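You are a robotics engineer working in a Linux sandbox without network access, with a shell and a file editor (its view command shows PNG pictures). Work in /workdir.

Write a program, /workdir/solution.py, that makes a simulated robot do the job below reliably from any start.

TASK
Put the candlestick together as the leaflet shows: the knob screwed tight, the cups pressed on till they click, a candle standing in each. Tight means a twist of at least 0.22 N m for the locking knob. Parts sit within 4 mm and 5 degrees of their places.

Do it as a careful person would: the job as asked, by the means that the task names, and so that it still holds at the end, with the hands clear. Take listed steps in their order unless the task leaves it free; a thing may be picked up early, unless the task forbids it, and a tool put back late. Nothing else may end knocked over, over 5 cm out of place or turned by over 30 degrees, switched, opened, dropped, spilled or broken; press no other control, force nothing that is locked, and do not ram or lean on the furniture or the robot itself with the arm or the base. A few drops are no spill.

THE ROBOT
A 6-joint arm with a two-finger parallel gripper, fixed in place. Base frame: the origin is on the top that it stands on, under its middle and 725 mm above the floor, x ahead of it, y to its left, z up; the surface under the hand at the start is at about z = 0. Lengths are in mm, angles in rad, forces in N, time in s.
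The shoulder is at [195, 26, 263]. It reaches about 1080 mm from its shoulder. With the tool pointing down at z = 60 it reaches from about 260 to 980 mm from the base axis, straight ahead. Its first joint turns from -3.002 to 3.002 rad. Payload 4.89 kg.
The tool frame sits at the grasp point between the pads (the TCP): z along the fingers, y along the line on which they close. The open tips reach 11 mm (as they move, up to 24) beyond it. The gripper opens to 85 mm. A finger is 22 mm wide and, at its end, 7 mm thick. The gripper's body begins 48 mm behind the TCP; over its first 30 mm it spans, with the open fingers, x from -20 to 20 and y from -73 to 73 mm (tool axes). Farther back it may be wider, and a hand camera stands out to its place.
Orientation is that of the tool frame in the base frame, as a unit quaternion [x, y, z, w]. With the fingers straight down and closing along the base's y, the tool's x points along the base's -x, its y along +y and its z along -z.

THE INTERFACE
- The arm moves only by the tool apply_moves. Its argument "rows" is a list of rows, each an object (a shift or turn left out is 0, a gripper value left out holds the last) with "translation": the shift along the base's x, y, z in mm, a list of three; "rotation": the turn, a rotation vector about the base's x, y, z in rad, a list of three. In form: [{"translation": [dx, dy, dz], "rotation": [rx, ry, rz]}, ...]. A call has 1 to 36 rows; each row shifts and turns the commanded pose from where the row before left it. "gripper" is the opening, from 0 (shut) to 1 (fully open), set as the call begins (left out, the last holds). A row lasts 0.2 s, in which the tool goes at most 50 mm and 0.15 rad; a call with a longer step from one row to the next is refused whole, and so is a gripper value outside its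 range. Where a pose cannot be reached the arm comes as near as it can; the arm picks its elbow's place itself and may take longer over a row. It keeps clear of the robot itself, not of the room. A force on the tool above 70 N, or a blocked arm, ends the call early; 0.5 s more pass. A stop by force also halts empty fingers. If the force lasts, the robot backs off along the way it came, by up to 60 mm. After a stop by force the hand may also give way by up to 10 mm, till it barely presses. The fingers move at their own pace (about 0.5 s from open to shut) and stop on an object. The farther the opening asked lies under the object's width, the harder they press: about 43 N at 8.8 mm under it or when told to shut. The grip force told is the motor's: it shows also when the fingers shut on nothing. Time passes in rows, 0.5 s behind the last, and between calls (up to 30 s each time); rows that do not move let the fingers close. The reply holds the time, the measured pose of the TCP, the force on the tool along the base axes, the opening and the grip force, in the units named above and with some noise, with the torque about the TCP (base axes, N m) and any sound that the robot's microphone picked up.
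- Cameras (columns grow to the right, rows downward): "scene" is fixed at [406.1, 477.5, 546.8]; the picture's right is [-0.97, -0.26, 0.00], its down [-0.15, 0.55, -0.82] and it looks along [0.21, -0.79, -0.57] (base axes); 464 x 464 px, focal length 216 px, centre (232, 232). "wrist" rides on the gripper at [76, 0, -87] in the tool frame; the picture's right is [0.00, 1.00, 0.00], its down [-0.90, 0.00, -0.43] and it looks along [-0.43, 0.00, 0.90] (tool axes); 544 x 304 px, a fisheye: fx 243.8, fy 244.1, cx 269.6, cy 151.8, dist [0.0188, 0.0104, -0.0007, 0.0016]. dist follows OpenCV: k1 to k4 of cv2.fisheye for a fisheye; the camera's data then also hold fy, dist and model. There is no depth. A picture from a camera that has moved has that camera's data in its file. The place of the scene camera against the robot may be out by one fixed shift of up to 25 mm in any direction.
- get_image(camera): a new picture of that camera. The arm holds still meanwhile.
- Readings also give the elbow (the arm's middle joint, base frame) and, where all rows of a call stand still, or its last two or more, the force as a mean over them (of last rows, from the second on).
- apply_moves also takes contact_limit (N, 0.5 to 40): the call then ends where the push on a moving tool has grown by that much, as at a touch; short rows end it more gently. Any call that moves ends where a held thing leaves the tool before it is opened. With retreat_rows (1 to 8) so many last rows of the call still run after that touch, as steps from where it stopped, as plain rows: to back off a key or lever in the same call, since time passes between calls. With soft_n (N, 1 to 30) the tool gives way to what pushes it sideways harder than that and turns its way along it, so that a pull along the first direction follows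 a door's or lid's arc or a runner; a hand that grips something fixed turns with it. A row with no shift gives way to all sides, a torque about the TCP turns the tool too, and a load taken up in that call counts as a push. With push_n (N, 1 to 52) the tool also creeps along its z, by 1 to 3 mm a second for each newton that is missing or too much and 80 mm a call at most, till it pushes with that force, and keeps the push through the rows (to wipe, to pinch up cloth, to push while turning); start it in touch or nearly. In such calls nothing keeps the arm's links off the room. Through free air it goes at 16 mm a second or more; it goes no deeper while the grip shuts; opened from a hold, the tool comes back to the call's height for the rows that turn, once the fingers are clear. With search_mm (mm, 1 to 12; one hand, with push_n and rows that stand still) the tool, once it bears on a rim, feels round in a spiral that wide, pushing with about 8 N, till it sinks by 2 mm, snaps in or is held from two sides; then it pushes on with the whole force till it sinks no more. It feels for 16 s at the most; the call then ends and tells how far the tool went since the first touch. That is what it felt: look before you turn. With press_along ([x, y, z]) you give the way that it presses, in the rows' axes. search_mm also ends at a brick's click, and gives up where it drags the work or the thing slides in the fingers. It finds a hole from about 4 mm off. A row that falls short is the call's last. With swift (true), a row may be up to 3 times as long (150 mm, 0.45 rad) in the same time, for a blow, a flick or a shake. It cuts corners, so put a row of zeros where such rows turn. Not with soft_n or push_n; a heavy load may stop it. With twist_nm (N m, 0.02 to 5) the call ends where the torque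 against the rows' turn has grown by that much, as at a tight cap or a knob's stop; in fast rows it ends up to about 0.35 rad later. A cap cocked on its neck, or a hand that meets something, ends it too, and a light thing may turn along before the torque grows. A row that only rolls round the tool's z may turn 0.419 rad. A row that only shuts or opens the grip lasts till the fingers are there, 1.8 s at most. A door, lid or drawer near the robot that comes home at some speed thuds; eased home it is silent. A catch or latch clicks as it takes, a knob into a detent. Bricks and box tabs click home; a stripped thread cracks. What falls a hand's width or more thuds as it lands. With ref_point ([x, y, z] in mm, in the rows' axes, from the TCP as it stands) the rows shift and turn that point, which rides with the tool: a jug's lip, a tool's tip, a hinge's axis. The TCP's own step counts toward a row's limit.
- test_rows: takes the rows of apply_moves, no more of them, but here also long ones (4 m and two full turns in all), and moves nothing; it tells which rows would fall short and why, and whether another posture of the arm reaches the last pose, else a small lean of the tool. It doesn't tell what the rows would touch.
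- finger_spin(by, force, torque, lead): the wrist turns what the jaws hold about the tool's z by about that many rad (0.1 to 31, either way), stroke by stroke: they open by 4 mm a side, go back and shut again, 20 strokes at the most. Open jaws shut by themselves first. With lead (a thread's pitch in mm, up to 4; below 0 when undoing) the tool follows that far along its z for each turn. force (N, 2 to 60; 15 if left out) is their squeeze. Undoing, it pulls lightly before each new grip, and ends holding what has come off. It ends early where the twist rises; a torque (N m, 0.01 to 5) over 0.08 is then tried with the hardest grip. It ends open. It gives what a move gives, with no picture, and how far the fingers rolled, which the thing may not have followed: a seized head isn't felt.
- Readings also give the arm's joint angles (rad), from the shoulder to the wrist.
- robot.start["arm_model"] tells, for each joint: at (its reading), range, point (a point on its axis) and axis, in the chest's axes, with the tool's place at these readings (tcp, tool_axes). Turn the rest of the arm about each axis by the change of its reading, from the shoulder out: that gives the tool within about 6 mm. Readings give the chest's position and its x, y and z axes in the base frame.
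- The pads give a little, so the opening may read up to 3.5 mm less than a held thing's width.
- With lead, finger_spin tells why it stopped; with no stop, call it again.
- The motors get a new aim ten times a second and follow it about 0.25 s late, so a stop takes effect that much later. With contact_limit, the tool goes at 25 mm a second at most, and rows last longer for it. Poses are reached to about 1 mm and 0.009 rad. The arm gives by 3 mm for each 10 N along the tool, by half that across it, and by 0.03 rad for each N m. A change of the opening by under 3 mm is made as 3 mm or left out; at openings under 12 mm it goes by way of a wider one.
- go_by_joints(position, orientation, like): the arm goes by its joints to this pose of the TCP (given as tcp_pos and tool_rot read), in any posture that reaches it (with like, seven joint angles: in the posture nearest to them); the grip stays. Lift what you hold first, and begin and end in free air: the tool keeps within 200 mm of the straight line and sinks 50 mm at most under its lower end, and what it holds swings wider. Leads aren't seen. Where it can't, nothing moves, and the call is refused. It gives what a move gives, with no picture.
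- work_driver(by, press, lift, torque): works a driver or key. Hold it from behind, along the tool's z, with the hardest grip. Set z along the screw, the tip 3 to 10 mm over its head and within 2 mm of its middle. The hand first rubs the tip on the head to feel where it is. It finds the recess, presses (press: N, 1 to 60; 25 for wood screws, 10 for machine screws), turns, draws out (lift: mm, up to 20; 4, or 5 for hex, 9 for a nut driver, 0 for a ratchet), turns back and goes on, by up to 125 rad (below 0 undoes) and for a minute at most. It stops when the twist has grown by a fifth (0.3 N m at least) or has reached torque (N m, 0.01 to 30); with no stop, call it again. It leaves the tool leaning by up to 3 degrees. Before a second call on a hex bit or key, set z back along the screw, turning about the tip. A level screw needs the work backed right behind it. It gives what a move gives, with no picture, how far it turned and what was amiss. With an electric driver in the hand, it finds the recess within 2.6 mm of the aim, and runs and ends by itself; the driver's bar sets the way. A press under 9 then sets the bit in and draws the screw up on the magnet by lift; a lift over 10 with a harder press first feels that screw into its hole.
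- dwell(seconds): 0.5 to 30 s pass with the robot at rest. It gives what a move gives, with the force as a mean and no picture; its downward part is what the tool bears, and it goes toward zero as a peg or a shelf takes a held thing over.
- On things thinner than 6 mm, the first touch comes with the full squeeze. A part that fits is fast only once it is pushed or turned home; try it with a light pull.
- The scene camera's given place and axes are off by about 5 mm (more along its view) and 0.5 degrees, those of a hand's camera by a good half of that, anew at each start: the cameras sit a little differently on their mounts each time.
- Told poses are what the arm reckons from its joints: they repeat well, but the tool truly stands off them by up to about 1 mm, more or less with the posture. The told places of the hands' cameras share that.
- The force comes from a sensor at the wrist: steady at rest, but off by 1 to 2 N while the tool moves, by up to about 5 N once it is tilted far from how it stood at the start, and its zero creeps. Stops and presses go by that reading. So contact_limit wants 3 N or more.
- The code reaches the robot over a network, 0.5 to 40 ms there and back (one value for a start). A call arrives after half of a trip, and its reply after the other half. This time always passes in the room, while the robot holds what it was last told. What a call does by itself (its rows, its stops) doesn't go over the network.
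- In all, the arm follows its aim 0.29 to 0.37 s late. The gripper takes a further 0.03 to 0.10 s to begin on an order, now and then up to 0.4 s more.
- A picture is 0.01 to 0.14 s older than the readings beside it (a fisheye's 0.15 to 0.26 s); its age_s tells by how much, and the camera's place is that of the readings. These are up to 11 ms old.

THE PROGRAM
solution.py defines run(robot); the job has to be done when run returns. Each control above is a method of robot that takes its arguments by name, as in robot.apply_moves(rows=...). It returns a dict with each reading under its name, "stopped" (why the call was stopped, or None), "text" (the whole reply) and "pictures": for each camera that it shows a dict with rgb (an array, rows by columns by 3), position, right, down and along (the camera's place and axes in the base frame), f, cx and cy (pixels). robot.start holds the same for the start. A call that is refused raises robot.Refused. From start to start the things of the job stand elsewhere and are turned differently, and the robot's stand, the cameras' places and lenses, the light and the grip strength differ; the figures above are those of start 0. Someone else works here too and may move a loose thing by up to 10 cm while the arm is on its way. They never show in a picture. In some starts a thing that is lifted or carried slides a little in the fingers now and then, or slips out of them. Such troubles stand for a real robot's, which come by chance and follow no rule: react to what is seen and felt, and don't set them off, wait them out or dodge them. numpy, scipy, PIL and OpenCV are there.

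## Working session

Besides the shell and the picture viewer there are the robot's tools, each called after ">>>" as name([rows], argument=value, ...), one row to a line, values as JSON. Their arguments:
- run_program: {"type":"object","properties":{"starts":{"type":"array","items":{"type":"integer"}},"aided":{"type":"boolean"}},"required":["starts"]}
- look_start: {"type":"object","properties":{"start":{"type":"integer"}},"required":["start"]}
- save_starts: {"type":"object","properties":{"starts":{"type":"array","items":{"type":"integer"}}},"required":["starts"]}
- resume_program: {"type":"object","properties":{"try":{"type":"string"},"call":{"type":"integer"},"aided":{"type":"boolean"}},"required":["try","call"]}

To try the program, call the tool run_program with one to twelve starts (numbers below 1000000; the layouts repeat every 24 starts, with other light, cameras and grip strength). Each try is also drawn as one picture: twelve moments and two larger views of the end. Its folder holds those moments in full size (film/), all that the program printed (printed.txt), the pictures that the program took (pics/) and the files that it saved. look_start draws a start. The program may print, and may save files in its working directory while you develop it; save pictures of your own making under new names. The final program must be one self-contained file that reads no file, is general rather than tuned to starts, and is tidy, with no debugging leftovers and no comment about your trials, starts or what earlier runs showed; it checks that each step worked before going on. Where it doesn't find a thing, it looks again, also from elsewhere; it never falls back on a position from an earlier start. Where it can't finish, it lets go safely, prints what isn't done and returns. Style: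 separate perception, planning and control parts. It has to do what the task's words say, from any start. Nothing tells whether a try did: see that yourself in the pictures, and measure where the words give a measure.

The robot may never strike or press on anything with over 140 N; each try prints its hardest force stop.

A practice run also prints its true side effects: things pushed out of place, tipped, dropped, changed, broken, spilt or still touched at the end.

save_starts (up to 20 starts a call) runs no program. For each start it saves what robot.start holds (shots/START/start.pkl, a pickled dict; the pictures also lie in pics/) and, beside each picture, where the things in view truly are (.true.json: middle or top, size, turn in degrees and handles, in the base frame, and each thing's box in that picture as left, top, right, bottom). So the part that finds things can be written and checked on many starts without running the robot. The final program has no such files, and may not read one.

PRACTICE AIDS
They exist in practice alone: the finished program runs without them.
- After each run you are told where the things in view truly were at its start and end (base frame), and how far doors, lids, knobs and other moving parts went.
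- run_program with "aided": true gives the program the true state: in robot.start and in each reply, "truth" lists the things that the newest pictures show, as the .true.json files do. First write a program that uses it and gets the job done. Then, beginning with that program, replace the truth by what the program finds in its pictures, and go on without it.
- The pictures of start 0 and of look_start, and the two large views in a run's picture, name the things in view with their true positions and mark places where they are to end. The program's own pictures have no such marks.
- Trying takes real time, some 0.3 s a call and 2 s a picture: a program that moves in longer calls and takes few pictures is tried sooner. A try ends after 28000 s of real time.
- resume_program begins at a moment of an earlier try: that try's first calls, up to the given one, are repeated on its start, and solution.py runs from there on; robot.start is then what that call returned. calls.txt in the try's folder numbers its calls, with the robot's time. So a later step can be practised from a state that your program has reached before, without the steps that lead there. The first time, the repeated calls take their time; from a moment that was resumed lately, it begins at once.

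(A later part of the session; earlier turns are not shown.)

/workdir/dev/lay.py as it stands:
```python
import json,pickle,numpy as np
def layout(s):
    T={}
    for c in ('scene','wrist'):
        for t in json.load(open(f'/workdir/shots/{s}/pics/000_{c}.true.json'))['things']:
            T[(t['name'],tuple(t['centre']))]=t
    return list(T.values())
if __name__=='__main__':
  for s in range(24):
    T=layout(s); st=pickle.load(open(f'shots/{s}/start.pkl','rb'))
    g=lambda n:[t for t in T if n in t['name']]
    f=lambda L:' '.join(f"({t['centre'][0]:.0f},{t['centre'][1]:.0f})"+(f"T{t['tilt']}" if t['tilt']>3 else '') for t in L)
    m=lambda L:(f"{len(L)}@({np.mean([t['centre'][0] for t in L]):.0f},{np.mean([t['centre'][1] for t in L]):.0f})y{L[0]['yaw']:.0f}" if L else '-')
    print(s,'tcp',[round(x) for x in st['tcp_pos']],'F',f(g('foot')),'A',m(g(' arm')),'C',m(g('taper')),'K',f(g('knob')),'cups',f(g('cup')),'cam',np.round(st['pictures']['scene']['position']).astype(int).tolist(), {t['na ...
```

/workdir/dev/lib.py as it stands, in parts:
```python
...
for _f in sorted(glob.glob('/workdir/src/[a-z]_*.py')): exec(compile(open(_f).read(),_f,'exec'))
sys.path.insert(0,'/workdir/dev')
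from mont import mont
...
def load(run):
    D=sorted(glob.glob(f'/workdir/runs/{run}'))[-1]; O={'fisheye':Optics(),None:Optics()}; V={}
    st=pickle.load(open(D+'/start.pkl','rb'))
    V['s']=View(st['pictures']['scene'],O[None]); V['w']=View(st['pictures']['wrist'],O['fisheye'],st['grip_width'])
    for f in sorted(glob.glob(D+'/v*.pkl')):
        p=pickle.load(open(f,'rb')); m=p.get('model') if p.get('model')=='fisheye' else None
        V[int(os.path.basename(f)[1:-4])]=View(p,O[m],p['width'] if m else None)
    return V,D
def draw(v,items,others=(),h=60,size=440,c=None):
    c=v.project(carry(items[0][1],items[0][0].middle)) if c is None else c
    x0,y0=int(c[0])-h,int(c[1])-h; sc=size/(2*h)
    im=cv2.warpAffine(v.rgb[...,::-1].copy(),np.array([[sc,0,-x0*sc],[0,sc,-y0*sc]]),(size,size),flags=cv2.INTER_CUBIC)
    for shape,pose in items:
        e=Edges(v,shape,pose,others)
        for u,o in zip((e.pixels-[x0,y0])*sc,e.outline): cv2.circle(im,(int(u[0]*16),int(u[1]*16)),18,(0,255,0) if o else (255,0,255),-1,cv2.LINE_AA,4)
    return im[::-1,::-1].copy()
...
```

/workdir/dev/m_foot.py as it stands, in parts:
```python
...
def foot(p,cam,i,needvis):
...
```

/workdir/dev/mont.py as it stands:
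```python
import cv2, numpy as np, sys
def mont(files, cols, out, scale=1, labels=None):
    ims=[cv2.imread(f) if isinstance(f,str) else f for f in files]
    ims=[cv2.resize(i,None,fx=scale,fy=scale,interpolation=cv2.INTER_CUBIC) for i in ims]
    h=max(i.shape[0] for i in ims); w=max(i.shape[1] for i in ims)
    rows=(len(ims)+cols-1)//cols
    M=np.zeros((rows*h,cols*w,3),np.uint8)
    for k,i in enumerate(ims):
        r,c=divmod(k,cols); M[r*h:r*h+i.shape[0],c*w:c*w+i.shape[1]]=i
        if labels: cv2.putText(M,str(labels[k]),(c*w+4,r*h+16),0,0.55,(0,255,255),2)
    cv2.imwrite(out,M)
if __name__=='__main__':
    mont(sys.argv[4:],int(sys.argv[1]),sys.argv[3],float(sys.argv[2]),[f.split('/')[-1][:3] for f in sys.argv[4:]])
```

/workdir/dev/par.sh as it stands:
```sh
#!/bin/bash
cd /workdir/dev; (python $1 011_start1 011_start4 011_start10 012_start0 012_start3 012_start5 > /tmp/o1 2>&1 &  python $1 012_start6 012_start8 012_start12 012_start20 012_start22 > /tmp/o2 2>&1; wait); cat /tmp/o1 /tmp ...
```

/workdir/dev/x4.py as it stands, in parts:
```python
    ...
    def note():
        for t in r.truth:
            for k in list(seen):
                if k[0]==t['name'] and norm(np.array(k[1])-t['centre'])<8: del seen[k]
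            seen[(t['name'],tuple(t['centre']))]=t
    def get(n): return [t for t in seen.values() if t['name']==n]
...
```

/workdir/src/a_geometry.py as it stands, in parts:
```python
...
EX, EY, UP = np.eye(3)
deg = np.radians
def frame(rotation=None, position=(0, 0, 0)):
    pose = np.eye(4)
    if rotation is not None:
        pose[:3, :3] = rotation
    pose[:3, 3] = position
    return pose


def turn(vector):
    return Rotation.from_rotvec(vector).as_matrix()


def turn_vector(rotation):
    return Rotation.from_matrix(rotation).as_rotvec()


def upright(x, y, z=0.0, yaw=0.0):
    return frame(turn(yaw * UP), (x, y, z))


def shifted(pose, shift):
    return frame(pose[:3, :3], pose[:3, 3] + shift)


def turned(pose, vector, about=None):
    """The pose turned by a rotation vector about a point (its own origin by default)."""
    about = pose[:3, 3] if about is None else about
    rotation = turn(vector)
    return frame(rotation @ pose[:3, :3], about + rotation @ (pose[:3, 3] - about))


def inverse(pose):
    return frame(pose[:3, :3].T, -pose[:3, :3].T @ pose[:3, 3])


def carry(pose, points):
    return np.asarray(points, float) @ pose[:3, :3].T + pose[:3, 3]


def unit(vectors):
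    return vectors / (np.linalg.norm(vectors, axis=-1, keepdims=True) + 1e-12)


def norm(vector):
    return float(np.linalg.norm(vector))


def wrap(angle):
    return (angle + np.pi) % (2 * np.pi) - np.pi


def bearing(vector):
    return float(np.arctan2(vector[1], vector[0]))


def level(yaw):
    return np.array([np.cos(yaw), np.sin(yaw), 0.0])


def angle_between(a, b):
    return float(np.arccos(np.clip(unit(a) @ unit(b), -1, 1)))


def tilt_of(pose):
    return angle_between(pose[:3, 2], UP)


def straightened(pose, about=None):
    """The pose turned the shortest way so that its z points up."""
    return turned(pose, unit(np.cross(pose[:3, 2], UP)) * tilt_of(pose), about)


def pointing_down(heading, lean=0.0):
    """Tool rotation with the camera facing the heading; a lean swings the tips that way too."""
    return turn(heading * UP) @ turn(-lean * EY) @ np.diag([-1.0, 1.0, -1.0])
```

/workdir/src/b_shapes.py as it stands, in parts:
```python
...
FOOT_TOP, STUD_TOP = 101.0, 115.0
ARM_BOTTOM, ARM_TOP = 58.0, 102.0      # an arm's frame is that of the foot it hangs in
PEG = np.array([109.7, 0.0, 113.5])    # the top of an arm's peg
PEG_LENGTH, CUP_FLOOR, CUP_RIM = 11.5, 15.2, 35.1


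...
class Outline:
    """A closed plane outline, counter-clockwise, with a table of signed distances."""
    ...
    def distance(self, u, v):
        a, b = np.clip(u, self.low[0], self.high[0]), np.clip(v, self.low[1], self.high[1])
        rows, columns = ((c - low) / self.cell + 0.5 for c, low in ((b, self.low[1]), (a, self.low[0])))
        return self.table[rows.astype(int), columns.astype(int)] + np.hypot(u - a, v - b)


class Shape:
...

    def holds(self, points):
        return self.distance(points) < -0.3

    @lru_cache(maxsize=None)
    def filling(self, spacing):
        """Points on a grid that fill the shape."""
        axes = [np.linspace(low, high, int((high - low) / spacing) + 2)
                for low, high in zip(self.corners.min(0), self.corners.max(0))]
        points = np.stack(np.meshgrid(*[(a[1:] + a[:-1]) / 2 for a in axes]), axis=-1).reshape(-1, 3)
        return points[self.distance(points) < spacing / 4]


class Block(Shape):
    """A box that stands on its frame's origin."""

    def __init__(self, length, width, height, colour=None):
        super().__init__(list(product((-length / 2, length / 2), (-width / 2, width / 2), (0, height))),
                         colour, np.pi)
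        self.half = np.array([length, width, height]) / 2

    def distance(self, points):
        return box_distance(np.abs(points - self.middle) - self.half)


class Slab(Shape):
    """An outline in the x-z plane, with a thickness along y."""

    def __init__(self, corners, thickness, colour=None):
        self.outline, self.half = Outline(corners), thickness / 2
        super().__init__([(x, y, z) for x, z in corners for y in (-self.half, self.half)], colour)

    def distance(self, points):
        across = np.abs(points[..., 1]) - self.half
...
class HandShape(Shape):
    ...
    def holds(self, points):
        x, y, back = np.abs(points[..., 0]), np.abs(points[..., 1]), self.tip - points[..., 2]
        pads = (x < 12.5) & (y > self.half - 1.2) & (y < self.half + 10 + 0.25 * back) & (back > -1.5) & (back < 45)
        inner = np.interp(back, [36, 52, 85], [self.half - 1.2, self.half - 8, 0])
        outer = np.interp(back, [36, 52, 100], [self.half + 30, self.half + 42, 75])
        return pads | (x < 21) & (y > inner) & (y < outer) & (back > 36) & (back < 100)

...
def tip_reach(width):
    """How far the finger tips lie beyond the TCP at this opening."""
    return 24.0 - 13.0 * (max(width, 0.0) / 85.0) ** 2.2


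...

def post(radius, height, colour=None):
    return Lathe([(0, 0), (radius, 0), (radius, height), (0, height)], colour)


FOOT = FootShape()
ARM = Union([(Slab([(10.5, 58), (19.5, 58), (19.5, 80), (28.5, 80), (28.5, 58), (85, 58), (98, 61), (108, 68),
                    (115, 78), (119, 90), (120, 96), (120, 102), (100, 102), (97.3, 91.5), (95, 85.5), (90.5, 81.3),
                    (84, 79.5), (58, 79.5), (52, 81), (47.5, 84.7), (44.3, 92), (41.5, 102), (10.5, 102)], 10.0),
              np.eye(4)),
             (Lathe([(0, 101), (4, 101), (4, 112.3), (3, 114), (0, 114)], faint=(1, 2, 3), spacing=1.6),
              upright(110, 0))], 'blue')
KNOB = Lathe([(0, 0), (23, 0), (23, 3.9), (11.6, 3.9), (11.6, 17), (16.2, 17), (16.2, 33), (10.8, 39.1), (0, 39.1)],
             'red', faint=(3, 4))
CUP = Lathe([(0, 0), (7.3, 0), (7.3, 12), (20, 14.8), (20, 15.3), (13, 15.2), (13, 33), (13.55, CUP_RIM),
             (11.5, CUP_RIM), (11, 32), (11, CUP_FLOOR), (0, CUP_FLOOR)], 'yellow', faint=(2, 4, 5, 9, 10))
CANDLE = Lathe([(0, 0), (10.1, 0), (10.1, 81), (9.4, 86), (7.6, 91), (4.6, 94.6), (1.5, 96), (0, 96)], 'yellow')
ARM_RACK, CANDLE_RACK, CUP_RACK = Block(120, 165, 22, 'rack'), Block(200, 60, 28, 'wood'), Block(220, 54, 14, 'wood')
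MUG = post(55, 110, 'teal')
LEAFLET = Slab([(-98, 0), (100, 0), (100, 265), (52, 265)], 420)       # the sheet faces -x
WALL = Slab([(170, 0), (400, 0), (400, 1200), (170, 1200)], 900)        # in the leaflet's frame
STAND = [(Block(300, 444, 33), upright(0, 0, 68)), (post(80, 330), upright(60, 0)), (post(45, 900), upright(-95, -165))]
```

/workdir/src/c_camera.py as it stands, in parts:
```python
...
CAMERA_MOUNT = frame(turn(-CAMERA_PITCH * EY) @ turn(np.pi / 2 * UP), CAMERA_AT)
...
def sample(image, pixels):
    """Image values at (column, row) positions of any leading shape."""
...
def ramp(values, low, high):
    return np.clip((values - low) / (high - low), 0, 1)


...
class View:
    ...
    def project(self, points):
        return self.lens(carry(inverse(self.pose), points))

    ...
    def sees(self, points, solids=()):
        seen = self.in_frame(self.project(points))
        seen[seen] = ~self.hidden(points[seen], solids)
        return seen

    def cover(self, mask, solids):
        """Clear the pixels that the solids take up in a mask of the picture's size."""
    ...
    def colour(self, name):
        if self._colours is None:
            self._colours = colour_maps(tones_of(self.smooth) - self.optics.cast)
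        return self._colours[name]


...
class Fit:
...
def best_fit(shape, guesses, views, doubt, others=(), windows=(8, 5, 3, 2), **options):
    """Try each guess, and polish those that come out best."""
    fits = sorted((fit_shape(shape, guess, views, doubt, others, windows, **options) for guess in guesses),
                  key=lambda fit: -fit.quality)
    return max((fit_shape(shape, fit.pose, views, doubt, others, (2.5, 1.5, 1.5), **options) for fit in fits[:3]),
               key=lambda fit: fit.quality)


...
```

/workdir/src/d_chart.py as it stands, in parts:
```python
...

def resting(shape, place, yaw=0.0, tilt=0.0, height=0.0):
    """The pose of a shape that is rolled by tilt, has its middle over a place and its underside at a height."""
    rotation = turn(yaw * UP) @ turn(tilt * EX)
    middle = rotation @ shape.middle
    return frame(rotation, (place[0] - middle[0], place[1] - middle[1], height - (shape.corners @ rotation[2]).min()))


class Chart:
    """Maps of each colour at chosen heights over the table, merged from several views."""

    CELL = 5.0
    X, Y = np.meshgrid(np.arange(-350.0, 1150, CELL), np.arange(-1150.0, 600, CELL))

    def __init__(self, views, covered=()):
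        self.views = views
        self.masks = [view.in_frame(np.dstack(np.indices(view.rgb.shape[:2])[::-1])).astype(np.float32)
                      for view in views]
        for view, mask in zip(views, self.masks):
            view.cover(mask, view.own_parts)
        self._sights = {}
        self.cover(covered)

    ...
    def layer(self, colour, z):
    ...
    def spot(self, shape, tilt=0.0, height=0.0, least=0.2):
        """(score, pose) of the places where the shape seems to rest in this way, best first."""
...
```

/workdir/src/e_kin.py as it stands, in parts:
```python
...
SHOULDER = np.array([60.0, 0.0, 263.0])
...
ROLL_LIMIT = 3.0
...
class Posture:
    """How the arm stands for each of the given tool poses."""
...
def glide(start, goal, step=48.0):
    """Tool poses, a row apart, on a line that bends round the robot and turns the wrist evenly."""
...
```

```bash
cd /workdir; git init -q . 2>/dev/null; printf 'runs/\nshots/\nview/\npics/\nstart0/\n__pycache__/\n' > .gitignore
mv src/c_camera.py src/d_camera.py; mv src/d_chart.py src/e_chart.py; mv src/e_kin.py src/g_kin.py; mv src/f_hand.py src/i_hand.py
python3 - <<'E'
import re
p='src/b_shapes.py'; s=open(p).read()
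a=s.index('class Block(Shape):'); b=s.index('class Slab(Shape):')
s=s[:a]+s[b:]
s=s.replace('''    def __init__(self, corners, thickness, colour=None):
        self.outline, self.half = Outline(corners), thickness / 2
        super().__init__([(x, y, z) for x, z in corners for y in (-self.half, self.half)], colour)
''','''    def __init__(self, corners, thickness, colour=None, period=2 * np.pi):
        self.outline, self.half = Outline(corners), thickness / 2
        super().__init__([(x, y, z) for x, z in corners for y in (-self.half, self.half)], colour, period)
''')
s=s.replace('''def post(radius''','''def block(length, width, height, colour=None):
    return Slab([(-length / 2, 0), (length / 2, 0), (length / 2, height), (-length / 2, height)], width, colour, np.pi)


def post(radius''')
s=s.replace('Block(','block(')
s=s.replace('''    def holds(self, points):
        return self.distance(points) < -0.3
''','''    def holds(self, points):
        return self.distance(points) < -0.3

    def underside(self, pose):
        return float(carry(pose, self.corners)[:, 2].min())
''')
s=s.replace('''ARM_BOTTOM, ARM_TOP = 58.0, 102.0      # an arm's frame is that of the foot it hangs in
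PEG = np.array([109.7, 0.0, 113.5])    # the top of an arm's peg
PEG_LENGTH, CUP_FLOOR, CUP_RIM = 11.5, 15.2, 35.1
''','''ARM_TOP, PEG_RADIUS = 102.0, 109.7      # an arm's frame is that of the foot it hangs in
CUP_FLOOR, CUP_RIM = 15.2, 35.1
''')
open(p,'w').write(s)
p='src/e_chart.py'; s=open(p).read()
a=s.index('def resting('); b=s.index('class Chart')
s=s[:a]+s[b:]
open(p,'w').write(s)
E
cat > src/c_world.py <<'E'
# ======================================================================================
# The kit, and what is believed about the table
# ======================================================================================

PAD_HALF = 11.0


@dataclass(eq=False)
class Grip:
    pose: np.ndarray      # the tool in the part's frame
    width: float
    cost: float
    family: tuple         # shared by grips that differ only by a turn about a round part's axis


def grips(x, lowest, width, depths, pitches, spins=None, cost=0.0):
    """Grips round an upright line through x that keep the pads above a height.

    The tips pass the line by one of the depths, of which the first is the best.
    """
    found = []
    for (rank, depth), pitch in product(enumerate(depths), pitches):
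        crossing = np.array([x, 0, lowest + depth * np.cos(deg(pitch)) + PAD_HALF * abs(np.sin(deg(pitch)))])
        for spin in range(0, 360, 15) if spins is None else spins:
            rotation = pointing_down(deg(spin), deg(pitch))
            pose = frame(rotation, crossing + (depth - tip_reach(width)) * rotation[:, 2])
            found.append(Grip(pose, width, cost + 8 * rank + 0.4 * abs(pitch), (x, depth, pitch, spins and spin)))
    return found


@dataclass(eq=False)
class Kind:
    name: str
    shape: Shape
    grips: list
    rests: tuple          # the tilts in which it can lie on the table
    holder: Shape         # the rack that it comes in ...
    raised: float         # ... and the height of its underside there
    carrier: 'Kind'       # what it is mounted on; None for the foot
    seats: list           # its places, each in the frame of its carrier
    entry: float          # how far above its seat it first meets the carrier
    slack: float          # how far above its seat it may stop when it has entered
    hover: float          # how far above its seat both can be seen well
    most_lean: float      # how far the hand may lean in mounting it


PITCHES = range(-80, 81, 10)
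ARMS = Kind('arm', ARM,
            [grip for x, spin in product((45, 55, 66), (0, 180))
             for grip in grips(x, 70.5, 10.0, (20,), range(-40, 41, 10), (spin,), 0.6 * (x - 45) + spin / 15)]
            + grips(28, 81.5, 35.0, (5, 2, 0), range(-55, 56, 5), (90, 270)),
            (deg(90), deg(-90)), ARM_RACK, 12.0, None, [upright(0, 0, 0, k * np.pi / 2) for k in range(4)],
            entry=44, slack=4.5, hover=66, most_lean=deg(32))
KNOBS = Kind('knob', KNOB, grips(0, 13.5, 32.3, (11, 6, 2), PITCHES),
             (deg(103), deg(180)), None, 0.0, None, [upright(0, 0, ARM_TOP)],
             entry=14, slack=10.5, hover=45, most_lean=deg(6))
CUPS = Kind('cup', CUP, grips(0, 17.4, 26.9, (10, 5, 1), PITCHES),
            (deg(50), deg(107), deg(180)), CUP_RACK, 14.0, ARMS, [upright(PEG_RADIUS, 0, ARM_TOP + 1)] * 4,
            entry=12, slack=7.5, hover=52, most_lean=deg(23))
CANDLES = Kind('candle', CANDLE, grips(0, 42.5, 19.8, (20, 8, 0), PITCHES),
               (deg(90),), CANDLE_RACK, 6.0, CUPS, [upright(0, 0, CUP_FLOOR)] * 4,
               entry=21, slack=4.5, hover=55, most_lean=deg(62))
KINDS = ARMS, KNOBS, CUPS, CANDLES      # in the leaflet's order


def resting(shape, place, yaw=0.0, tilt=0.0, height=0.0, spin=0.0):
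    """The pose of a shape that is rolled by tilt, has its middle over a place and its underside at a height."""
    rotation = turn(yaw * UP) @ turn(tilt * EX) @ turn(spin * UP)
    middle = rotation @ shape.middle
    return frame(rotation, (place[0] - middle[0], place[1] - middle[1], height - shape.underside(frame(rotation))))


@dataclass(eq=False)
class Part:
    kind: Kind
    pose: np.ndarray
    sure: bool = True     # False while only its rough place is known

    @property
    def solid(self):
        return self.kind.shape, self.pose

    @property
    def middle(self):
        return carry(self.pose, self.kind.shape.middle)


class World:
    """Where the fixtures, the foot, the loose parts and the mounted parts are believed to be."""

    def __init__(self):
        self.fixtures = {}      # shape: pose
        self.foot = None
        self.loose = []
        self.mounted = {}       # (kind, index): pose in the foot's frame
        self.chart = None       # the last view of the whole table

    def placed(self, kind, index):
        """The solid of a mounted part, or of the foot."""
        return (FOOT, self.foot) if kind is None else (kind.shape, self.foot @ self.mounted[kind, index])

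    def seat(self, kind, index):
        pose = self.placed(kind.carrier, index)[1] @ kind.seats[index]
        return straightened(pose)

    def free_seats(self, kind):
        return [k for k in range(len(kind.seats)) if (kind, k) not in self.mounted]

    def surroundings(self):
        return STAND + list(self.fixtures.items())

    def solids(self, *left_out):
        """All that is known, but for the loose parts and the (kind, index) places left out."""
        places = [(None, 0)] * (self.foot is not None) + list(self.mounted)
        return (self.surroundings() + [self.placed(*place) for place in places if place not in left_out]
                + [part.solid for part in self.loose if part not in left_out])


E
cat > src/f_recognise.py <<'E'
# ======================================================================================
# Perception: telling where the parts are
# ======================================================================================

SURE = 0.55      # the quality of a fit that can be trusted


def nearest_views(views, point, solids, count=3):
    seeing = [view for view in views if view.sees(point[None], solids)[0]]
    return sorted(seeing, key=lambda view: norm(view.eye - point))[:count]


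def overlap(first, second):
    """The share of the first solid that lies within the second."""
    points = carry(inverse(second[1]) @ first[1], first[0].filling(6))
    return float(np.mean(second[0].distance(points) < 1))


def levelled(shape, pose):
    """The same pose of a round shape, turned about its axis so that its x lies level."""
    if shape.period:
        return pose
    axis = pose[:3, 2]
    across = unit(np.cross(axis, UP)) if 0.05 < tilt_of(pose) < 3.09 else unit(EX - axis * axis[0])
    return frame(np.c_[across, np.cross(axis, across), axis], pose[:3, 3])


def colour_match(shape, pose, views):
    """How fully the pictures have the shape's colour where it would be."""
    points = carry(pose, shape.filling(6))
    return np.mean([sample(view.colour(shape.colour), view.project(points)).mean() for view in views])


def fit_resting(kind, pose, views, others, windows):
    """Fit a part that rests about as given, on the table or in its holder."""
    shape = kind.shape
    heights = {0.0, kind.raised} if tilt_of(pose) < 0.3 else {0.0}
    guesses = [shifted(pose, (height - shape.underside(pose)) * UP) for height in heights]
    swing = 0.1 if shape.period or tilt_of(pose) > 0.3 else 0.0
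    return best_fit(shape, guesses, views, [6, 6, 0.3, 0, 0, swing], others, windows)


def fit_anyhow(kind, pose, views, others):
    """Fit a part that lies in any way near this pose, from views of several sides."""
    shape = kind.shape
    middle = carry(pose, shape.middle)
    shifts = [np.array([x, y, z]) for x, y, z in product((-14, -7, 0, 7, 14), (-14, -7, 0, 7, 14), (0, 14))]
    stances = [pose] + [resting(shape, middle, yaw, tilt) for tilt in (0.0, *kind.rests)
                        for yaw in (np.arange(0, 6.28, deg(20)) if shape.period or 0 < tilt < 3 else [0.0])]
    ranked = sorted((max(((colour_match(shape, shifted(stance, shift), views), shifted(stance, shift))
                          for shift in shifts), key=lambda pair: pair[0]) for stance in stances),
                    key=lambda pair: -pair[0])
    guesses = [pose] + [guess for _, guess in ranked[:14]]
    return best_fit(shape, guesses, views, [5, 5, 3, 0.15, 0.15, 0.15], others)


def spot_parts(chart, kind, count, others, fallen=False):
    """The likeliest places of up to so many parts of a kind; with fallen, lying ones are looked for too."""
    shape, found = kind.shape, []
    stances = [(0.0, kind.raised)] + [(tilt, 0.0) for tilt in kind.rests if fallen and shape.reach > 40]
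    for tilt, height in stances:
        for score, pose in chart.spot(shape, tilt, height)[:count + 3]:
            middle = carry(pose, shape.middle)
            views = nearest_views(chart.views, middle, chart.blocking)
            if views and norm((middle - SHOULDER)[:2]) < 1100:
                guesses = [pose, turned(pose, np.pi * UP, middle)] if shape.period else [pose]
                fit = max((fit_resting(kind, guess, views, others, (5, 3, 2)) for guess in guesses),
                          key=lambda fit: fit.quality)
                found.append((score * (fit.quality + 0.1), Part(kind, levelled(shape, fit.pose), fit.quality > SURE)))
    parts = []
    for merit, part in sorted(found, key=lambda pair: -pair[0]):
        if merit > 0.08 and all(overlap(part.solid, other.solid) < 0.04 for other in parts):
            parts.append(part)
    note('spot', kind.name, [(round(m, 2), p.middle.round().tolist(), p.sure) for m, p in sorted(found, key=lambda pair: -pair[0])][:count + 2])  #DEV
    return parts[:count]


def spot_near(chart, shape, points, reach, least):
    """The best pose of a fixture that stands within reach of one of the points, or None."""
    for _, pose in chart.spot(shape, least=least):
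        if any(norm((pose[:3, 3] - point)[:2]) < reach for point in points):
            return pose
    return None


def fit_held(part, view, others):
    """Fit a held part, which may have slid or swung between the pads; its pose is in the tool's frame."""
    shape, pads = part.kind.shape, 6.0 * UP
    options = dict(others=others, axes=view.tool[:3, :3], pivot=carry(inverse(part.pose), pads))

    def fit_among(swings, slides_across, slides_out):
        guesses = [view.tool @ shifted(turned(part.pose, deg(swing) * EY, pads), x * EX + z * UP)
                   for swing, x, z in product(swings, slides_across, slides_out)]
        return best_fit(shape, guesses, [view], [2, 0.4, 2, 0.006, 0.05, 0.006], windows=(7, 4, 2.5), **options)

    fit = fit_among((0, -7, 7), (0,), (0, 5))
    if fit.quality < SURE:
        wider = fit_among((0, -10, 10, -20, 20, -30, 30), (0, -5, 5), (0, 6, 12))
        fit = max(fit, wider, key=lambda fit: fit.quality)
    return Fit(inverse(view.tool) @ fit.pose, fit.quality)


def fit_in_place(shape, pose, views, others, play=1.0):
    """Fit the foot or a mounted part, which should be very near this pose."""
    tip = 0.0 if shape is FOOT else 0.015 * play
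    doubt = [2 * play, 2 * play, 0.1 if shape is FOOT else 0.5 * play, tip, tip, 0.03 * bool(shape.period)]
    fits = [best_fit(shape, [pose], views, doubt, others, windows) for windows in ((4, 2.5), (10, 6, 4, 2.5))]
    return max(fits, key=lambda fit: fit.quality)


E
cat > src/h_plan.py <<'E'
# ======================================================================================
# Planning: room for the hand, routes, viewpoints, grips and placings
# ======================================================================================

SPARE = 18.0          # how much wider than a part the fingers open
STANDOFF = 70.0       # how far behind a grip the hand stops to look
HEADROOM = 105.0      # nothing that stands loose on the table is higher


@lru_cache(maxsize=None)
def hand_balls(width):
    """Balls (x, y, z, radius) in the tool's frame that fill the hand; the far ones are oversize."""
    half, tip = width / 2, tip_reach(width)
    finger = [(x * PAD_HALF, half + y, tip, 0.0) for x in (-1, 1) for y in (0, 7)]
    for back in (4, 10, 17, 24, 31):
        radius = 3.3 + 0.1 * back
        finger += [(x * (PAD_HALF - radius), half + radius, tip - back, radius) for x in (-1, 0, 1)]
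    finger += [(0, half + 14, tip - 52, 19), (0, 0.6 * half + 32, tip - 75, 23), (0, 50, -80, 26), (0, 18, -68, 24)]
    body = [(0, 0, -112, 48), (0, 0, -155, 48), (0, 0, -200, 52), (76, 0, -90, 28), (60, 0, -118, 32), (-50, 0, -100, 33)]
    return np.vstack([finger, np.array(finger) * [1, -1, 1, 1], body])


def part_balls(shape, pose):
    points = carry(pose, shape.filling(7))
    return np.c_[points, np.full(len(points), 3.5)]


def clearance(poses, balls, solids, floor=0.0):
    """For each tool pose: the least gap, up to 40, from the balls and the wrist to the solids and a floor."""
    poses = np.asarray(poses).reshape(-1, 4, 4)
    centres = np.einsum('nij,bj->nbi', poses[:, :3, :3], balls[:, :3]) + poses[:, None, :3, 3]
    centres = np.concatenate([centres, Posture(poses).housings], axis=1)
    radii = np.broadcast_to(np.r_[balls[:, 3], [68.0] * 3], centres.shape[:2])
    gaps = np.minimum(centres[..., 2] - radii - floor, 40.0)
    for shape, pose in solids:
        near = np.linalg.norm(centres - carry(pose, shape.middle), axis=-1) < shape.reach + radii + 40
        gaps[near] = np.minimum(gaps[near], shape.distance(carry(inverse(pose), centres[near])) - radii[near])
    return gaps.min(axis=1)


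def backed(poses, back, lift=0.0):
    """Tool poses drawn back along their own axis and lifted."""
    poses = np.array(poses)
    poses[..., :3, 3] += lift * UP - back * poses[..., :3, 2]
    return poses


def line(start, goal, step=12.0):
    shift, vector = goal[:3, 3] - start[:3, 3], turn_vector(goal[:3, :3] @ start[:3, :3].T)
    count = int(max(norm(shift), 150 * norm(vector)) / step) + 2
    return [shifted(turned(start, share * vector), share * shift) for share in np.linspace(0, 1, count)]


def within_reach(pose):
    """The pose, moved towards the middle of the arm's range as far as need be."""
    outward = unit((pose[:3, 3] - SHOULDER) * [1, 1, 0]) * np.sign(500 - norm((pose[:3, 3] - SHOULDER)[:2]))
    options = np.array([shifted(pose, distance * outward) for distance in range(0, 400, 10)])
    return options[Posture(options).reachable.argmax()]


def plan_route(start, goal, balls, solids):
    """Tool poses that lead to the goal: up, across above everything, and down; None if there is no way."""
    def room(poses, floor=0.0):
        return clearance(poses, balls, solids, floor).min()

    least = min(3.0, room([start, goal]) - 0.5)
    direct = line(start, goal)
    if len(direct) < 7 and room(direct) > least:
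        return [goal]
    options = []
    for height in (135, 170, 210, 250, 300, 360):
        lifts = [max(0.0, height - (carry(pose, balls[:, :3])[:, 2] - balls[:, 3]).min()) for pose in (start, goal)]
        first, last = (within_reach(shifted(pose, lift * UP)) if lift else pose for pose, lift in zip((start, goal), lifts))
        across = glide(first, last)
        if room(line(start, first) + line(last, goal)) > least and Posture(np.array(across[:-1] + [last])).reachable.all():
            options.append((room([first] + across, HEADROOM), [first] * bool(lifts[0]) + across + [goal] * bool(lifts[1])))
            if options[-1][0] > 25:
                break
    gap, route = max(options, key=lambda option: option[0], default=(0, None))
    return route if gap > 8 else None


def viewpoint(target, heading, lean, distance):
    """The tool pose that has the target in the middle of the picture."""
    camera = frame(pointing_down(heading, lean)) @ CAMERA_MOUNT
    return frame(pointing_down(heading, lean), target - distance * camera[:3, 2] - camera[:3, 3])


def plan_viewpoints(target, heading, lean, distance, balls, solids, blocking):
    """Free viewpoints with a clear sight of the target, those nearest to the wished one first."""
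    changes = sorted(product(np.arange(-3, 3.1, 0.4) + 0.2, (0, -0.25, 0.25, -0.5, 0.5), (0, 40, 90, 160)),
                     key=lambda change: abs(change[0]) + 2.5 * abs(change[1]) + change[2] / 100)
    poses = np.array([viewpoint(target, heading + a, lean + b, distance + c) for a, b, c in changes])
    poses = poses[Posture(poses).reachable]
    poses = poses[clearance(poses, balls, solids, 60.0) > 20]
    eyes = (poses @ CAMERA_MOUNT)[:, None, :3, 3]
    rays = eyes + np.linspace(0, 0.92, 30)[:, None] * (target - eyes)
    blocked = np.any([shape.distance(carry(inverse(pose), rays)).min(axis=1) < 2 for shape, pose in blocking], axis=0)
    return list(poses[~blocked]) + list(poses[blocked])


def strain(poses, here):
    """A cost for nearing the arm's limits and for rolling the wrist far from where it is."""
    posture = Posture(poses)
    return (2 * np.abs(posture.roll - Posture(here).roll) + 12 * ramp(np.abs(posture.roll), 2.6, ROLL_LIMIT)
            + 12 * ramp(posture.span, 770, 811) + 12 * ramp(posture.radius, 260, 175))


def crowding(gaps):
    return np.where(gaps < 0.8, np.inf, 45 * ramp(gaps, 10, 0) ** 2)


@dataclass
class Placing:
    cost: float
    tool: np.ndarray      # the tool as it lets go
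    index: int = None     # the seat, or None on the table


def rank_placings(world, targets, extra, held, width, hover, here, indices):
    """Placings that bring the held part to the target poses, best first."""
    poses = np.array(targets) @ inverse(held)
    usable = np.flatnonzero(Posture(poses).reachable & Posture(backed(poses, 0, hover)).reachable
                            & Posture(backed(poses, STANDOFF)).reachable & (poses[:, 2, 2] < -0.3))
    poses, solids = poses[usable], world.solids()
    gaps = np.min([clearance(backed(poses, back, lift), hand_balls(round(opening)), solids)
                   for opening, back, lift in ((width, 0, 0), (width, 0, hover / 2), (width + SPARE, 0, 0),
                                               (width + SPARE, STANDOFF / 2, 0), (width + SPARE, STANDOFF, 0))], axis=0)
    costs = np.asarray(extra)[usable] + crowding(gaps) + strain(poses, here)
    return [Placing(costs[k], poses[k], indices[usable[k]]) for k in np.argsort(costs) if np.isfinite(costs[k])]


def plan_mounts(world, kind, held, width, here):
    """Ways to bring a part, held at this pose in the tool's frame, to a free seat."""
    if angle_between(held[:3, 2], -UP) > kind.most_lean:
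        return []
    spins = [0.0] if kind.shape.period else np.arange(0, 6.28, deg(15))
    indices, targets = zip(*[(index, world.seat(kind, index) @ upright(0, 0, 0, spin))
                             for index in world.free_seats(kind) for spin in spins])
    tools = np.array(targets) @ inverse(held)
    extra = np.zeros(len(targets))
    if kind is CUPS:      # the camera should see the arm from its side
        askew = [wrap(bearing(-tool[:3, 0]) - bearing(world.seat(kind, k)[:3, 0])) for k, tool in zip(indices, tools)]
        extra = 14 * np.abs(np.abs(askew) - deg(60))
    if kind is KNOBS:     # the wrist should have room for a first turn
        extra = 30 * ramp(Posture(tools).roll, -0.5, 0.5)
    return rank_placings(world, targets, extra, held, width, kind.hover, here, indices)


def free_places(world, count=6):
    """Places among the things on the table where it is bare and in easy reach."""
    chart = world.chart
    bare = cv2.blur(chart.layer('table', 0), (15, 15))[::6, ::6]
    places = np.stack([chart.X[::6, ::6], chart.Y[::6, ::6], np.full(bare.shape, 8.0)], axis=-1)[bare > 0.3]
    gaps = np.min([shape.distance(carry(inverse(pose), places)) for shape, pose in world.solids()], axis=0)
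    from_foot, from_shoulder = (np.linalg.norm((places - point)[:, :2], axis=1) for point in (world.foot[:3, 3], SHOULDER))
    merits = (np.minimum(gaps, 130) + 100 * bare[bare > 0.3] - 2 * np.maximum(220 - from_foot, 0)
              - 0.5 * np.maximum(from_foot - 300, 0) - 0.5 * np.maximum(np.abs(from_shoulder - 540) - 100, 0))
    chosen = []
    for k in np.argsort(-merits):
        if len(chosen) < count and gaps[k] > 60 and all(norm(places[k] - other) > 70 for other in chosen):
            chosen.append(places[k])
    return chosen


def plan_put_downs(world, kind, held, width, here, places, most_tilt):
    """Ways to stand a held part on the table, or to lay it there with less than a given tilt."""
    jaws = bearing(held[1, :3])
    tilts = [0.0] + [tilt for tilt in kind.rests if not kind.shape.period and tilt < most_tilt - deg(20)]
    options = [(3 * rank + (50 + 20 * tilt) * bool(tilt), resting(kind.shape, place, yaw, tilt, spin=side - jaws))
               for (rank, place), tilt, yaw in product(enumerate(places), tilts, np.arange(0, 6.28, deg(30)))
               for side in ((0, np.pi) if tilt else (0,))]
    if not options:
        return []
    extra, targets = zip(*options)
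    return rank_placings(world, targets, extra, held, width, 50.0, here, [None] * len(targets))


@dataclass
class Pick:
    cost: float
    grip: Grip
    tool: np.ndarray      # the tool as it grips
    lift: float           # how far the part has to rise before it is free


def plan_picks(world, part, here):
    """Ways to grip a loose part from which it can be mounted, or else put down better; best first."""
    kind, solids = part.kind, world.solids(part)
    lift = 32.0 if kind.shape.underside(part.pose) > 3 else 8.0
    picks = []
    for width in {grip.width for grip in kind.grips}:
        choice = [grip for grip in kind.grips if grip.width == width]
        poses = part.pose @ np.array([grip.pose for grip in choice])
        usable = np.flatnonzero((poses[:, 2, 2] < -0.45) & (np.abs(poses[:, 2, 1]) < 0.5) & Posture(poses).reachable
                                & Posture(backed(poses, STANDOFF)).reachable & Posture(backed(poses, 40, lift)).reachable)
        poses = poses[usable]
        gaps = np.min([clearance(backed(poses, back, up), hand_balls(round(opening)), solids)
                       for opening, back, up in ((width, 0, 0), (width, 0, lift), (width, 40, lift), (width + SPARE, 0, 0),
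                                                 (width + SPARE, 20, 0), (width + SPARE, STANDOFF, 0))], axis=0)
        costs = crowding(gaps) + strain(poses, here) + 40 * np.abs(poses[:, 2, 1])
        picks += [Pick(cost + choice[k].cost, choice[k], pose, lift)
                  for k, pose, cost in zip(usable, poses, costs) if np.isfinite(cost)]
    places, onward, best = None, {}, np.inf
    for pick in sorted(picks, key=lambda pick: pick.cost):
        grip = pick.grip
        if grip.family not in onward and pick.cost < best + 30:
            held = inverse(grip.pose)
            placings, detour = plan_mounts(world, kind, held, grip.width, pick.tool), 0.0
            if not placings:
                places = places or free_places(world)
                placings = plan_put_downs(world, kind, held, grip.width, pick.tool, places, tilt_of(part.pose))
                detour = 45.0
            onward[grip.family] = detour + placings[0].cost if placings else np.inf
        pick.cost += onward.get(grip.family, np.inf)
        best = min(best, pick.cost)
    return sorted((pick for pick in picks if np.isfinite(pick.cost)), key=lambda pick: pick.cost)


def aligned(tool, held, target, round_part):
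    """The tool pose nearest to this one that puts the held part at the target."""
    if not round_part:
        return target @ inverse(held)
    part = tool @ held
    part = turned(part, unit(np.cross(part[:3, 2], target[:3, 2])) * angle_between(part[:3, 2], target[:3, 2]))
    return frame(part[:3, :3], target[:3, 3]) @ inverse(held)


E
python3 - <<'E'
p='/workdir/src/e_chart.py'; s=open(p).read()
s=s.replace('''    def __init__(self, views, covered=()):
        self.views = views
''','''    def __init__(self, views, covered=()):
        self.views, self.blocking = views, list(covered)
''')
open(p,'w').write(s)
p='/workdir/dev/lib.py'; s=open(p).read()
s=s.replace("sys.path.insert(0,'/workdir/dev')","def note(*a): pass\nsys.path.insert(0,'/workdir/dev')")
open(p,'w').write(s)
E
cat > dev/t10.py <<'E'
from lib import *
KN={'candlestick arm':ARMS,'taper candle':CANDLES,'locking knob':KNOBS,'candle cup':CUPS}
for run in sys.argv[1:]:
    V,D=load(run); T=pickle.load(open(D+'/truth.pkl','rb'))
    O=V[2].optics; O.error,O.cast,foot,leaf=pickle.load(open(D+'/cal.pkl','rb'))
    w=World(); w.foot=foot; w.fixtures={LEAFLET:leaf,WALL:leaf}
    W=[V[k] for k in (2,4,7,9,11,13,15,17)]; ch=Chart(W,STAND+[(LEAFLET,leaf),(FOOT,foot)]); print(run); t0=time.time()
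    for kind in (ARMS,CANDLES,KNOBS,CUPS):
        ps=spot_parts(ch,kind,len(kind.seats),ch.blocking); w.loose+=ps
        if kind.holder:
            h=spot_near(ch,kind.holder,[p.middle for p in ps],100 if kind is not CUPS else 500,0.25)
            if h is not None: w.fixtures[kind.holder]=h
            print('   holder',None if h is None else (h[:2,3],round(np.degrees(bearing(h[:3,0])))),end='')
        if kind is CANDLES: ch.cover([p.solid for p in ps])
        out=[]
        for p in ps:
            e=min([t for t in T if KN.get(t['name']) is kind],key=lambda t:norm(p.middle[:2]-t['centre'][:2]))
            out.append(f"e{norm(p.middle-e['centre']):.0f}{'' if p.sure else '?'}"+('T' if e['tilt'] else ''))
        print('  ',kind.name,' '.join(out),f'{time.time()-t0:.0f}s')
    print('   true holders',[(t['name'][:4],t['centre'][:2],t['yaw']) for t in T if 'holder' in t['name']], 'mug',[(round(s,2),p[:2,3]) for s,p in ch.spot(MUG)[:2]])
    pickle.dump(([(p.kind.name,p.pose,p.sure) for p in w.loose],{k.name:w.fixtures.get(k.holder) for k in KINDS}),open(D+'/inv.pkl','wb'))
E
dev/par.sh t10.py
```

```text
011_start1
   holder (array([ 245., -790.]), 175)   arm e1 e1 e1 e1 11s
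   holder (array([ 145., -320.]), 115)   candle e1 e1 e1 e0 14s
   knob e1 15s
   holder (array([ 275., -330.]), 100)   cup e14 e1 e1 e6?T 17s
   true holders [('arm ', [245.0, -790.0], 86.0), ('cup ', [274.0, -332.0], 99.0), ('cand', [142.0, -312.0], 116.0)] mug []
011_start4
   holder (array([350., -75.]), 160)   arm e1 e1 e1 e1 9s
   holder (array([ 355., -530.]), 90)   candle e0 e0 e1 e0 11s
   knob e2 12s
   holder (array([ 235., -595.]), 90)   cup e16? e12? e11? e14?T 13s
   true holders [('arm ', [354.0, -75.0], -108.0), ('cand', [353.0, -533.0], -90.0), ('cup ', [237.0, -592.0], -88.0)] mug [(0.45, array([585., 180.]))]
011_start10
   holder (array([380., 160.]), 30)   arm e1 e1 e2 e2 8s
   holder (array([ 720., -185.]), 130)   candle e2 e2 e1 e3 10s
   knob e1 10s
   holder (array([ 625., -275.]), 140)   cup e1 e16? e15?T e5?T 11s
   true holders [('arm ', [382.0, 161.0], -57.0), ('cand', [725.0, -185.0], -48.0), ('cup ', [624.0, -272.0], -40.0)] mug [(0.26, array([335., 530.]))]
012_start0
   holder (array([330.,  95.]), 55)   arm e1 e1 e1 e1 6s
   holder (array([ 685., -130.]), 155)   candle e1 e1 e1 e1 8s
   knob e1 8s
   holder (array([ 655., -280.]), 135)   cup e1 e2 e25? e17? 10s
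   true holders [('arm ', [333.0, 99.0], -35.0), ('cup ', [654.0, -279.0], -45.0), ('cand', [694.0, -134.0], -22.0)] mug []
012_start3
   holder (array([ 340., -150.]), 5)   arm e1 e2 e1 e1 8s
   holder (array([ 375., -640.]), 110)   candle e1 e1 e1 e1 10s
   knob e1 11s
   holder (array([ 265., -655.]), 90)   cup e15? e3? e4? e1 12s
   true holders [('arm ', [344.0, -145.0], -88.0), ('cup ', [262.0, -656.0], -93.0), ('cand', [373.0, -643.0], -71.0)] mug []
012_start5
   holder (array([ 290., -195.]), 175)   arm e2 e2 e3 e2 11s
   holder (array([ 375., -655.]), 85)   candle e0 e1 e6 e1 14s
   knob e4 14s
   holder (array([ 235., -690.]), 85)   cup e1 e1? e1 e6?T 16s
   true holders [('arm ', [293.0, -193.0], -96.0), ('cup ', [233.0, -692.0], -97.0), ('cand', [377.0, -656.0], -92.0)] mug []
012_start6
   holder (array([740., 310.]), 170)   arm e1 e1 e1 e1 11s
   holder (array([ 415., -105.]), 35)   candle e0 e0 e6 e7 13s
   knob e1 14s
   holder (array([325.,  -5.]), 35)   cup e1 e0 e8?T e9? 16s
   true holders [('arm ', [745.0, 315.0], -102.0), ('cup ', [328.0, -4.0], -147.0), ('cand', [416.0, -104.0], -147.0)] mug []
012_start8
   holder (array([ 800., -265.]), 65)   arm e1 e1 e2 e1 7s
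   holder (array([ 360., -365.]), 165)   candle e1 e1 e2 e1 10s
   knob e2 10s
   holder (array([ 290., -215.]), 0)   cup e18? e18? e1 e1 11s
   true holders [('arm ', [802.0, -265.0], 154.0), ('cup ', [290.0, -215.0], 180.0), ('cand', [361.0, -371.0], 163.0)] mug []
012_start12
   holder (array([ 230., -810.]), 165)   arm e1 e1 e2 e1 11s
   holder (array([ 185., -305.]), 80)   candle e2 e2 e3 e2 14s
   knob e1 14s
   holder (array([ 285., -305.]), 95)   cup e1 e2 e22? e11? 16s
   true holders [('arm ', [227.0, -812.0], 76.0), ('cup ', [286.0, -306.0], 97.0), ('cand', [181.0, -298.0], 82.0)] mug []
012_start20
   holder (array([ 810., -190.]), 80)   arm e1 e1 e0 e1 7s
   holder (array([ 315., -355.]), 165)   candle e6 e6 e0 e0 9s
   knob e1 10s
   holder (array([ 290., -215.]), 0)   cup e1 e1 e1 e1 11s
   true holders [('arm ', [811.0, -190.0], 168.0), ('cup ', [290.0, -215.0], 180.0), ('cand', [314.0, -353.0], 163.0)] mug []
012_start22
   holder (array([ 805., -365.]), 85)   arm e1 e2 e1 e1 8s
   holder (array([ 290., -385.]), 165)   candle e6 e6 e7 e7 10s
   knob e1 11s
   holder (array([ 290., -215.]), 0)   cup e2 e1 e1 e23? 13s
   true holders [('arm ', [810.0, -367.0], 177.0), ('cup ', [290.0, -215.0], 180.0), ('cand', [286.0, -384.0], 164.0)] mug []
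```

```bash
cd /workdir; python3 - <<'E'
p='/workdir/src/f_recognise.py'; s=open(p).read()
a=s.index('def fit_resting('); b=s.index('def fit_anyhow')
s=s[:a]+'''def fit_resting(kind, pose, views, others, windows=(10, 6, 4, 2.5)):
    """Fit a part that rests about as given; an upright one may be on the table or in its holder."""
    shape, standing = kind.shape, tilt_of(pose) < 0.3
    doubt = [6, 6, 0.3, 0, 0, 0.1 if shape.period or not standing else 0.0]
    rises = [height - shape.underside(pose) for height in {0.0, kind.raised}] if standing else [0.0]
    fits = [(best_fit(shape, [shifted(pose, rise * UP)], views, doubt, others, windows), rise) for rise in rises]
    return max(fits, key=lambda pair: pair[0].quality + 0.1 * (abs(pair[1]) < 3))[0]


'''+s[b:]
s=s.replace("stances = [(0.0, kind.raised)] +","stances = [(0.0, kind.raised * (kind is not CUPS))] +")
open(p,'w').write(s)
E
cat > dev/t11.py <<'E'
from lib import *
for run in sys.argv[1:]:
    V,D=load(run); T=pickle.load(open(D+'/truth.pkl','rb'))
    O=V[2].optics; O.error,O.cast,foot,leaf=pickle.load(open(D+'/cal.pkl','rb'))
    L,H=pickle.load(open(D+'/inv.pkl','rb')); K={k.name:k for k in KINDS}
    w=World(); w.foot=foot; w.fixtures={LEAFLET:leaf,WALL:leaf}; w.fixtures.update({K[n].holder:h for n,h in H.items() if h is not None})
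    w.loose=[Part(K[n],p,s) for n,p,s in L]; print(run)
    for p in w.loose:
        if p.kind not in (CUPS,KNOBS): continue
        e=min([t for t in T if p.kind.name in t['name'] and 'holder' not in t['name']],key=lambda t:norm(p.middle[:2]-t['centre'][:2]))
        vs=sorted([V[k] for k in V if isinstance(k,int) and k>17],key=lambda v:norm(v.project(np.array(e['centre']))-v.centre)+norm(v.eye-e['centre']))
        f=fit_resting(p.kind,p.pose,vs[:1],w.solids(p)); o=f"  {p.kind.name} T{e['tilt']} z{e['foot_top_z'][0]:.0f} d{norm(vs[0].eye-e['centre']):.0f} e0 {norm(p.middle-e['centre']):.0f} q{f.quality:.2f} e{norm(carry(f.pose,p.kind.shape.middle)-e['centre']):.1f}"
        if e['tilt']:
            t0=time.time(); f=fit_anyhow(p.kind,p.pose,vs[:3],w.solids(p)); o+=f" | any q{f.quality:.2f} e{norm(carry(f.pose,p.kind.shape.middle)-e['centre']):.1f} tilt {np.degrees(tilt_of(f.pose)):.0f} {time.time()-t0:.0f}s"
            cv2.imwrite(f'/tmp/any_{run}_{e["tilt"]}.png',np.hstack([draw(v,[(CUP,f.pose)],h=35,size=280) for v in vs[:3]]))
        print(o)
E
dev/par.sh t10.py | grep -v true | sed 's/holder (array([^)]*), [0-9]*)//' | tr -s ' \n' ' ' | fold -w 200; echo; dev/par.sh t11.py
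```

```text
011_start1 arm e1 e1 e1 e1 9s candle e1 e1 e1 e0 12s knob e1 12s cup e2 e1 e1 e7?T 14s 011_start4 arm e1 e1 e1 e1 10s candle e0 e0 e1 e0 14s knob e2 14s cup e2 e2 e1 e5?T 16s 011_start10 arm e1 e1 e2 
e2 8s candle e2 e2 e1 e3 10s knob e1 11s cup e1 e2? e0?T e6?T 12s 012_start0 arm e1 e1 e1 e1 6s candle e1 e1 e1 e1 9s knob e1 9s cup e1 e1 e3? e1 11s 012_start3 arm e1 e2 e1 e1 8s candle e1 e1 e1 e1 1
1s knob e1 11s cup e14? e4? e2? e1 13s 012_start5 arm e2 e2 e3 e2 12s candle e0 e1 e1 e2 15s knob e4 16s cup e1 e1 e1 e6?T 18s 012_start6 arm e1 e1 e1 e1 9s candle e0 e0 e0 e0 11s knob e1 11s cup e1 e
0? e8?T e1 12s 012_start8 arm e1 e1 e2 e1 8s candle e1 e1 e2 e1 10s knob e2 10s cup e1 e1? e1 e1 12s 012_start12 arm e1 e1 e2 e1 13s candle e2 e2 e3 e2 16s knob e1 16s cup e1 e3 e2 e2 18s 012_start20 
arm e1 e1 e0 e1 8s candle e1 e1 e0 e0 10s knob e1 10s cup e1 e1 e1 e1 12s 012_start22 arm e1 e2 e1 e1 9s candle e2 e1 e1 e1 12s knob e1 12s cup e2 e1 e2 e1 14s 
011_start1
  knob T0 z0 d210 e0 1 q0.79 e0.9
  cup T0 z0 d242 e0 2 q0.86 e0.5
  cup T0 z0 d229 e0 1 q0.75 e0.9
  cup T0 z0 d229 e0 1 q0.69 e0.8
  cup T107 z-10 d227 e0 7 q0.36 e6.2 | any q0.42 e5.2 tilt 116 6s
011_start4
  knob T0 z0 d231 e0 2 q0.82 e0.9
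  cup T0 z0 d233 e0 2 q0.85 e1.0
  cup T0 z0 d233 e0 2 q0.88 e0.5
  cup T0 z0 d248 e0 1 q0.72 e0.9
  cup T92 z-5 d231 e0 5 q0.43 e8.8 | any q0.48 e4.4 tilt 59 5s
011_start10
  knob T0 z0 d489 e0 1 q0.00 e0.8
  cup T0 z0 d239 e0 1 q0.84 e0.6
  cup T0 z0 d240 e0 2 q0.88 e1.0
  cup T51 z-12 d238 e0 0 q0.42 e3.1 | any q0.67 e0.7 tilt 50 5s
  cup T67 z-13 d238 e0 6 q0.40 e6.2 | any q0.51 e5.5 tilt 110 4s
012_start0
  knob T0 z0 d234 e0 1 q0.81 e1.0
  cup T0 z0 d236 e0 1 q0.81 e0.7
  cup T0 z0 d236 e0 1 q0.79 e0.6
  cup T0 z0 d235 e0 3 q0.82 e0.7
  cup T0 z0 d235 e0 1 q0.75 e0.8
012_start3
  knob T0 z0 d234 e0 1 q0.78 e0.9
  cup T0 z14 d223 e0 14 q0.81 e0.9
  cup T0 z0 d236 e0 4 q0.73 e1.0
  cup T0 z0 d236 e0 2 q0.70 e0.9
  cup T0 z0 d236 e0 1 q0.77 e1.3
012_start5
  knob T0 z0 d229 e0 4 q0.83 e0.6
  cup T0 z0 d230 e0 1 q0.80 e0.7
  cup T0 z0 d230 e0 1 q0.79 e0.6
  cup T0 z0 d231 e0 1 q0.69 e0.7
  cup T51 z-12 d230 e0 6 q0.33 e3.8 | any q0.45 e1.3 tilt 53 4s
012_start6
  knob T0 z0 d234 e0 1 q0.72 e0.9
  cup T0 z0 d249 e0 1 q0.79 e0.7
  cup T0 z0 d236 e0 0 q0.82 e0.6
  cup T108 z-10 d235 e0 8 q0.36 e6.0 | any q0.67 e0.5 tilt 110 4s
  cup T0 z0 d236 e0 1 q0.73 e0.7
012_start8
  knob T0 z0 d234 e0 2 q0.76 e1.1
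  cup T0 z0 d236 e0 1 q0.84 e1.0
  cup T0 z0 d235 e0 1 q0.88 e1.0
  cup T0 z0 d235 e0 1 q0.71 e0.8
  cup T0 z0 d235 e0 1 q0.80 e0.9
012_start12
  knob T0 z0 d230 e0 1 q0.81 e1.2
  cup T0 z0 d245 e0 1 q0.82 e1.1
  cup T0 z0 d246 e0 3 q0.84 e0.8
  cup T0 z0 d233 e0 2 q0.61 e0.7
  cup T0 z0 d232 e0 2 q0.69 e0.7
012_start20
  knob T0 z0 d227 e0 1 q0.83 e1.2
  cup T0 z0 d229 e0 1 q0.85 e0.7
  cup T0 z0 d229 e0 1 q0.86 e0.7
  cup T0 z0 d229 e0 1 q0.87 e0.5
  cup T0 z0 d229 e0 1 q0.85 e0.6
012_start22
  knob T0 z0 d233 e0 1 q0.86 e1.2
  cup T0 z0 d236 e0 2 q0.88 e1.2
  cup T0 z0 d236 e0 1 q0.77 e1.1
  cup T0 z0 d235 e0 2 q0.66 e1.0
  cup T0 z0 d236 e0 1 q0.82 e1.1
```

```bash
cd /workdir/dev; python3 -c "
from mont import mont; import glob
f=sorted(glob.glob('/tmp/any_*.png')); print(f); mont(f,2,'../view/a.png',1,[x[9:-4] for x in f])"
```

```text
['/tmp/any_011_start10_51.png', '/tmp/any_011_start10_67.png', '/tmp/any_011_start1_107.png', '/tmp/any_011_start4_92.png', '/tmp/any_012_start5_51.png', '/tmp/any_012_start6_108.png']
```

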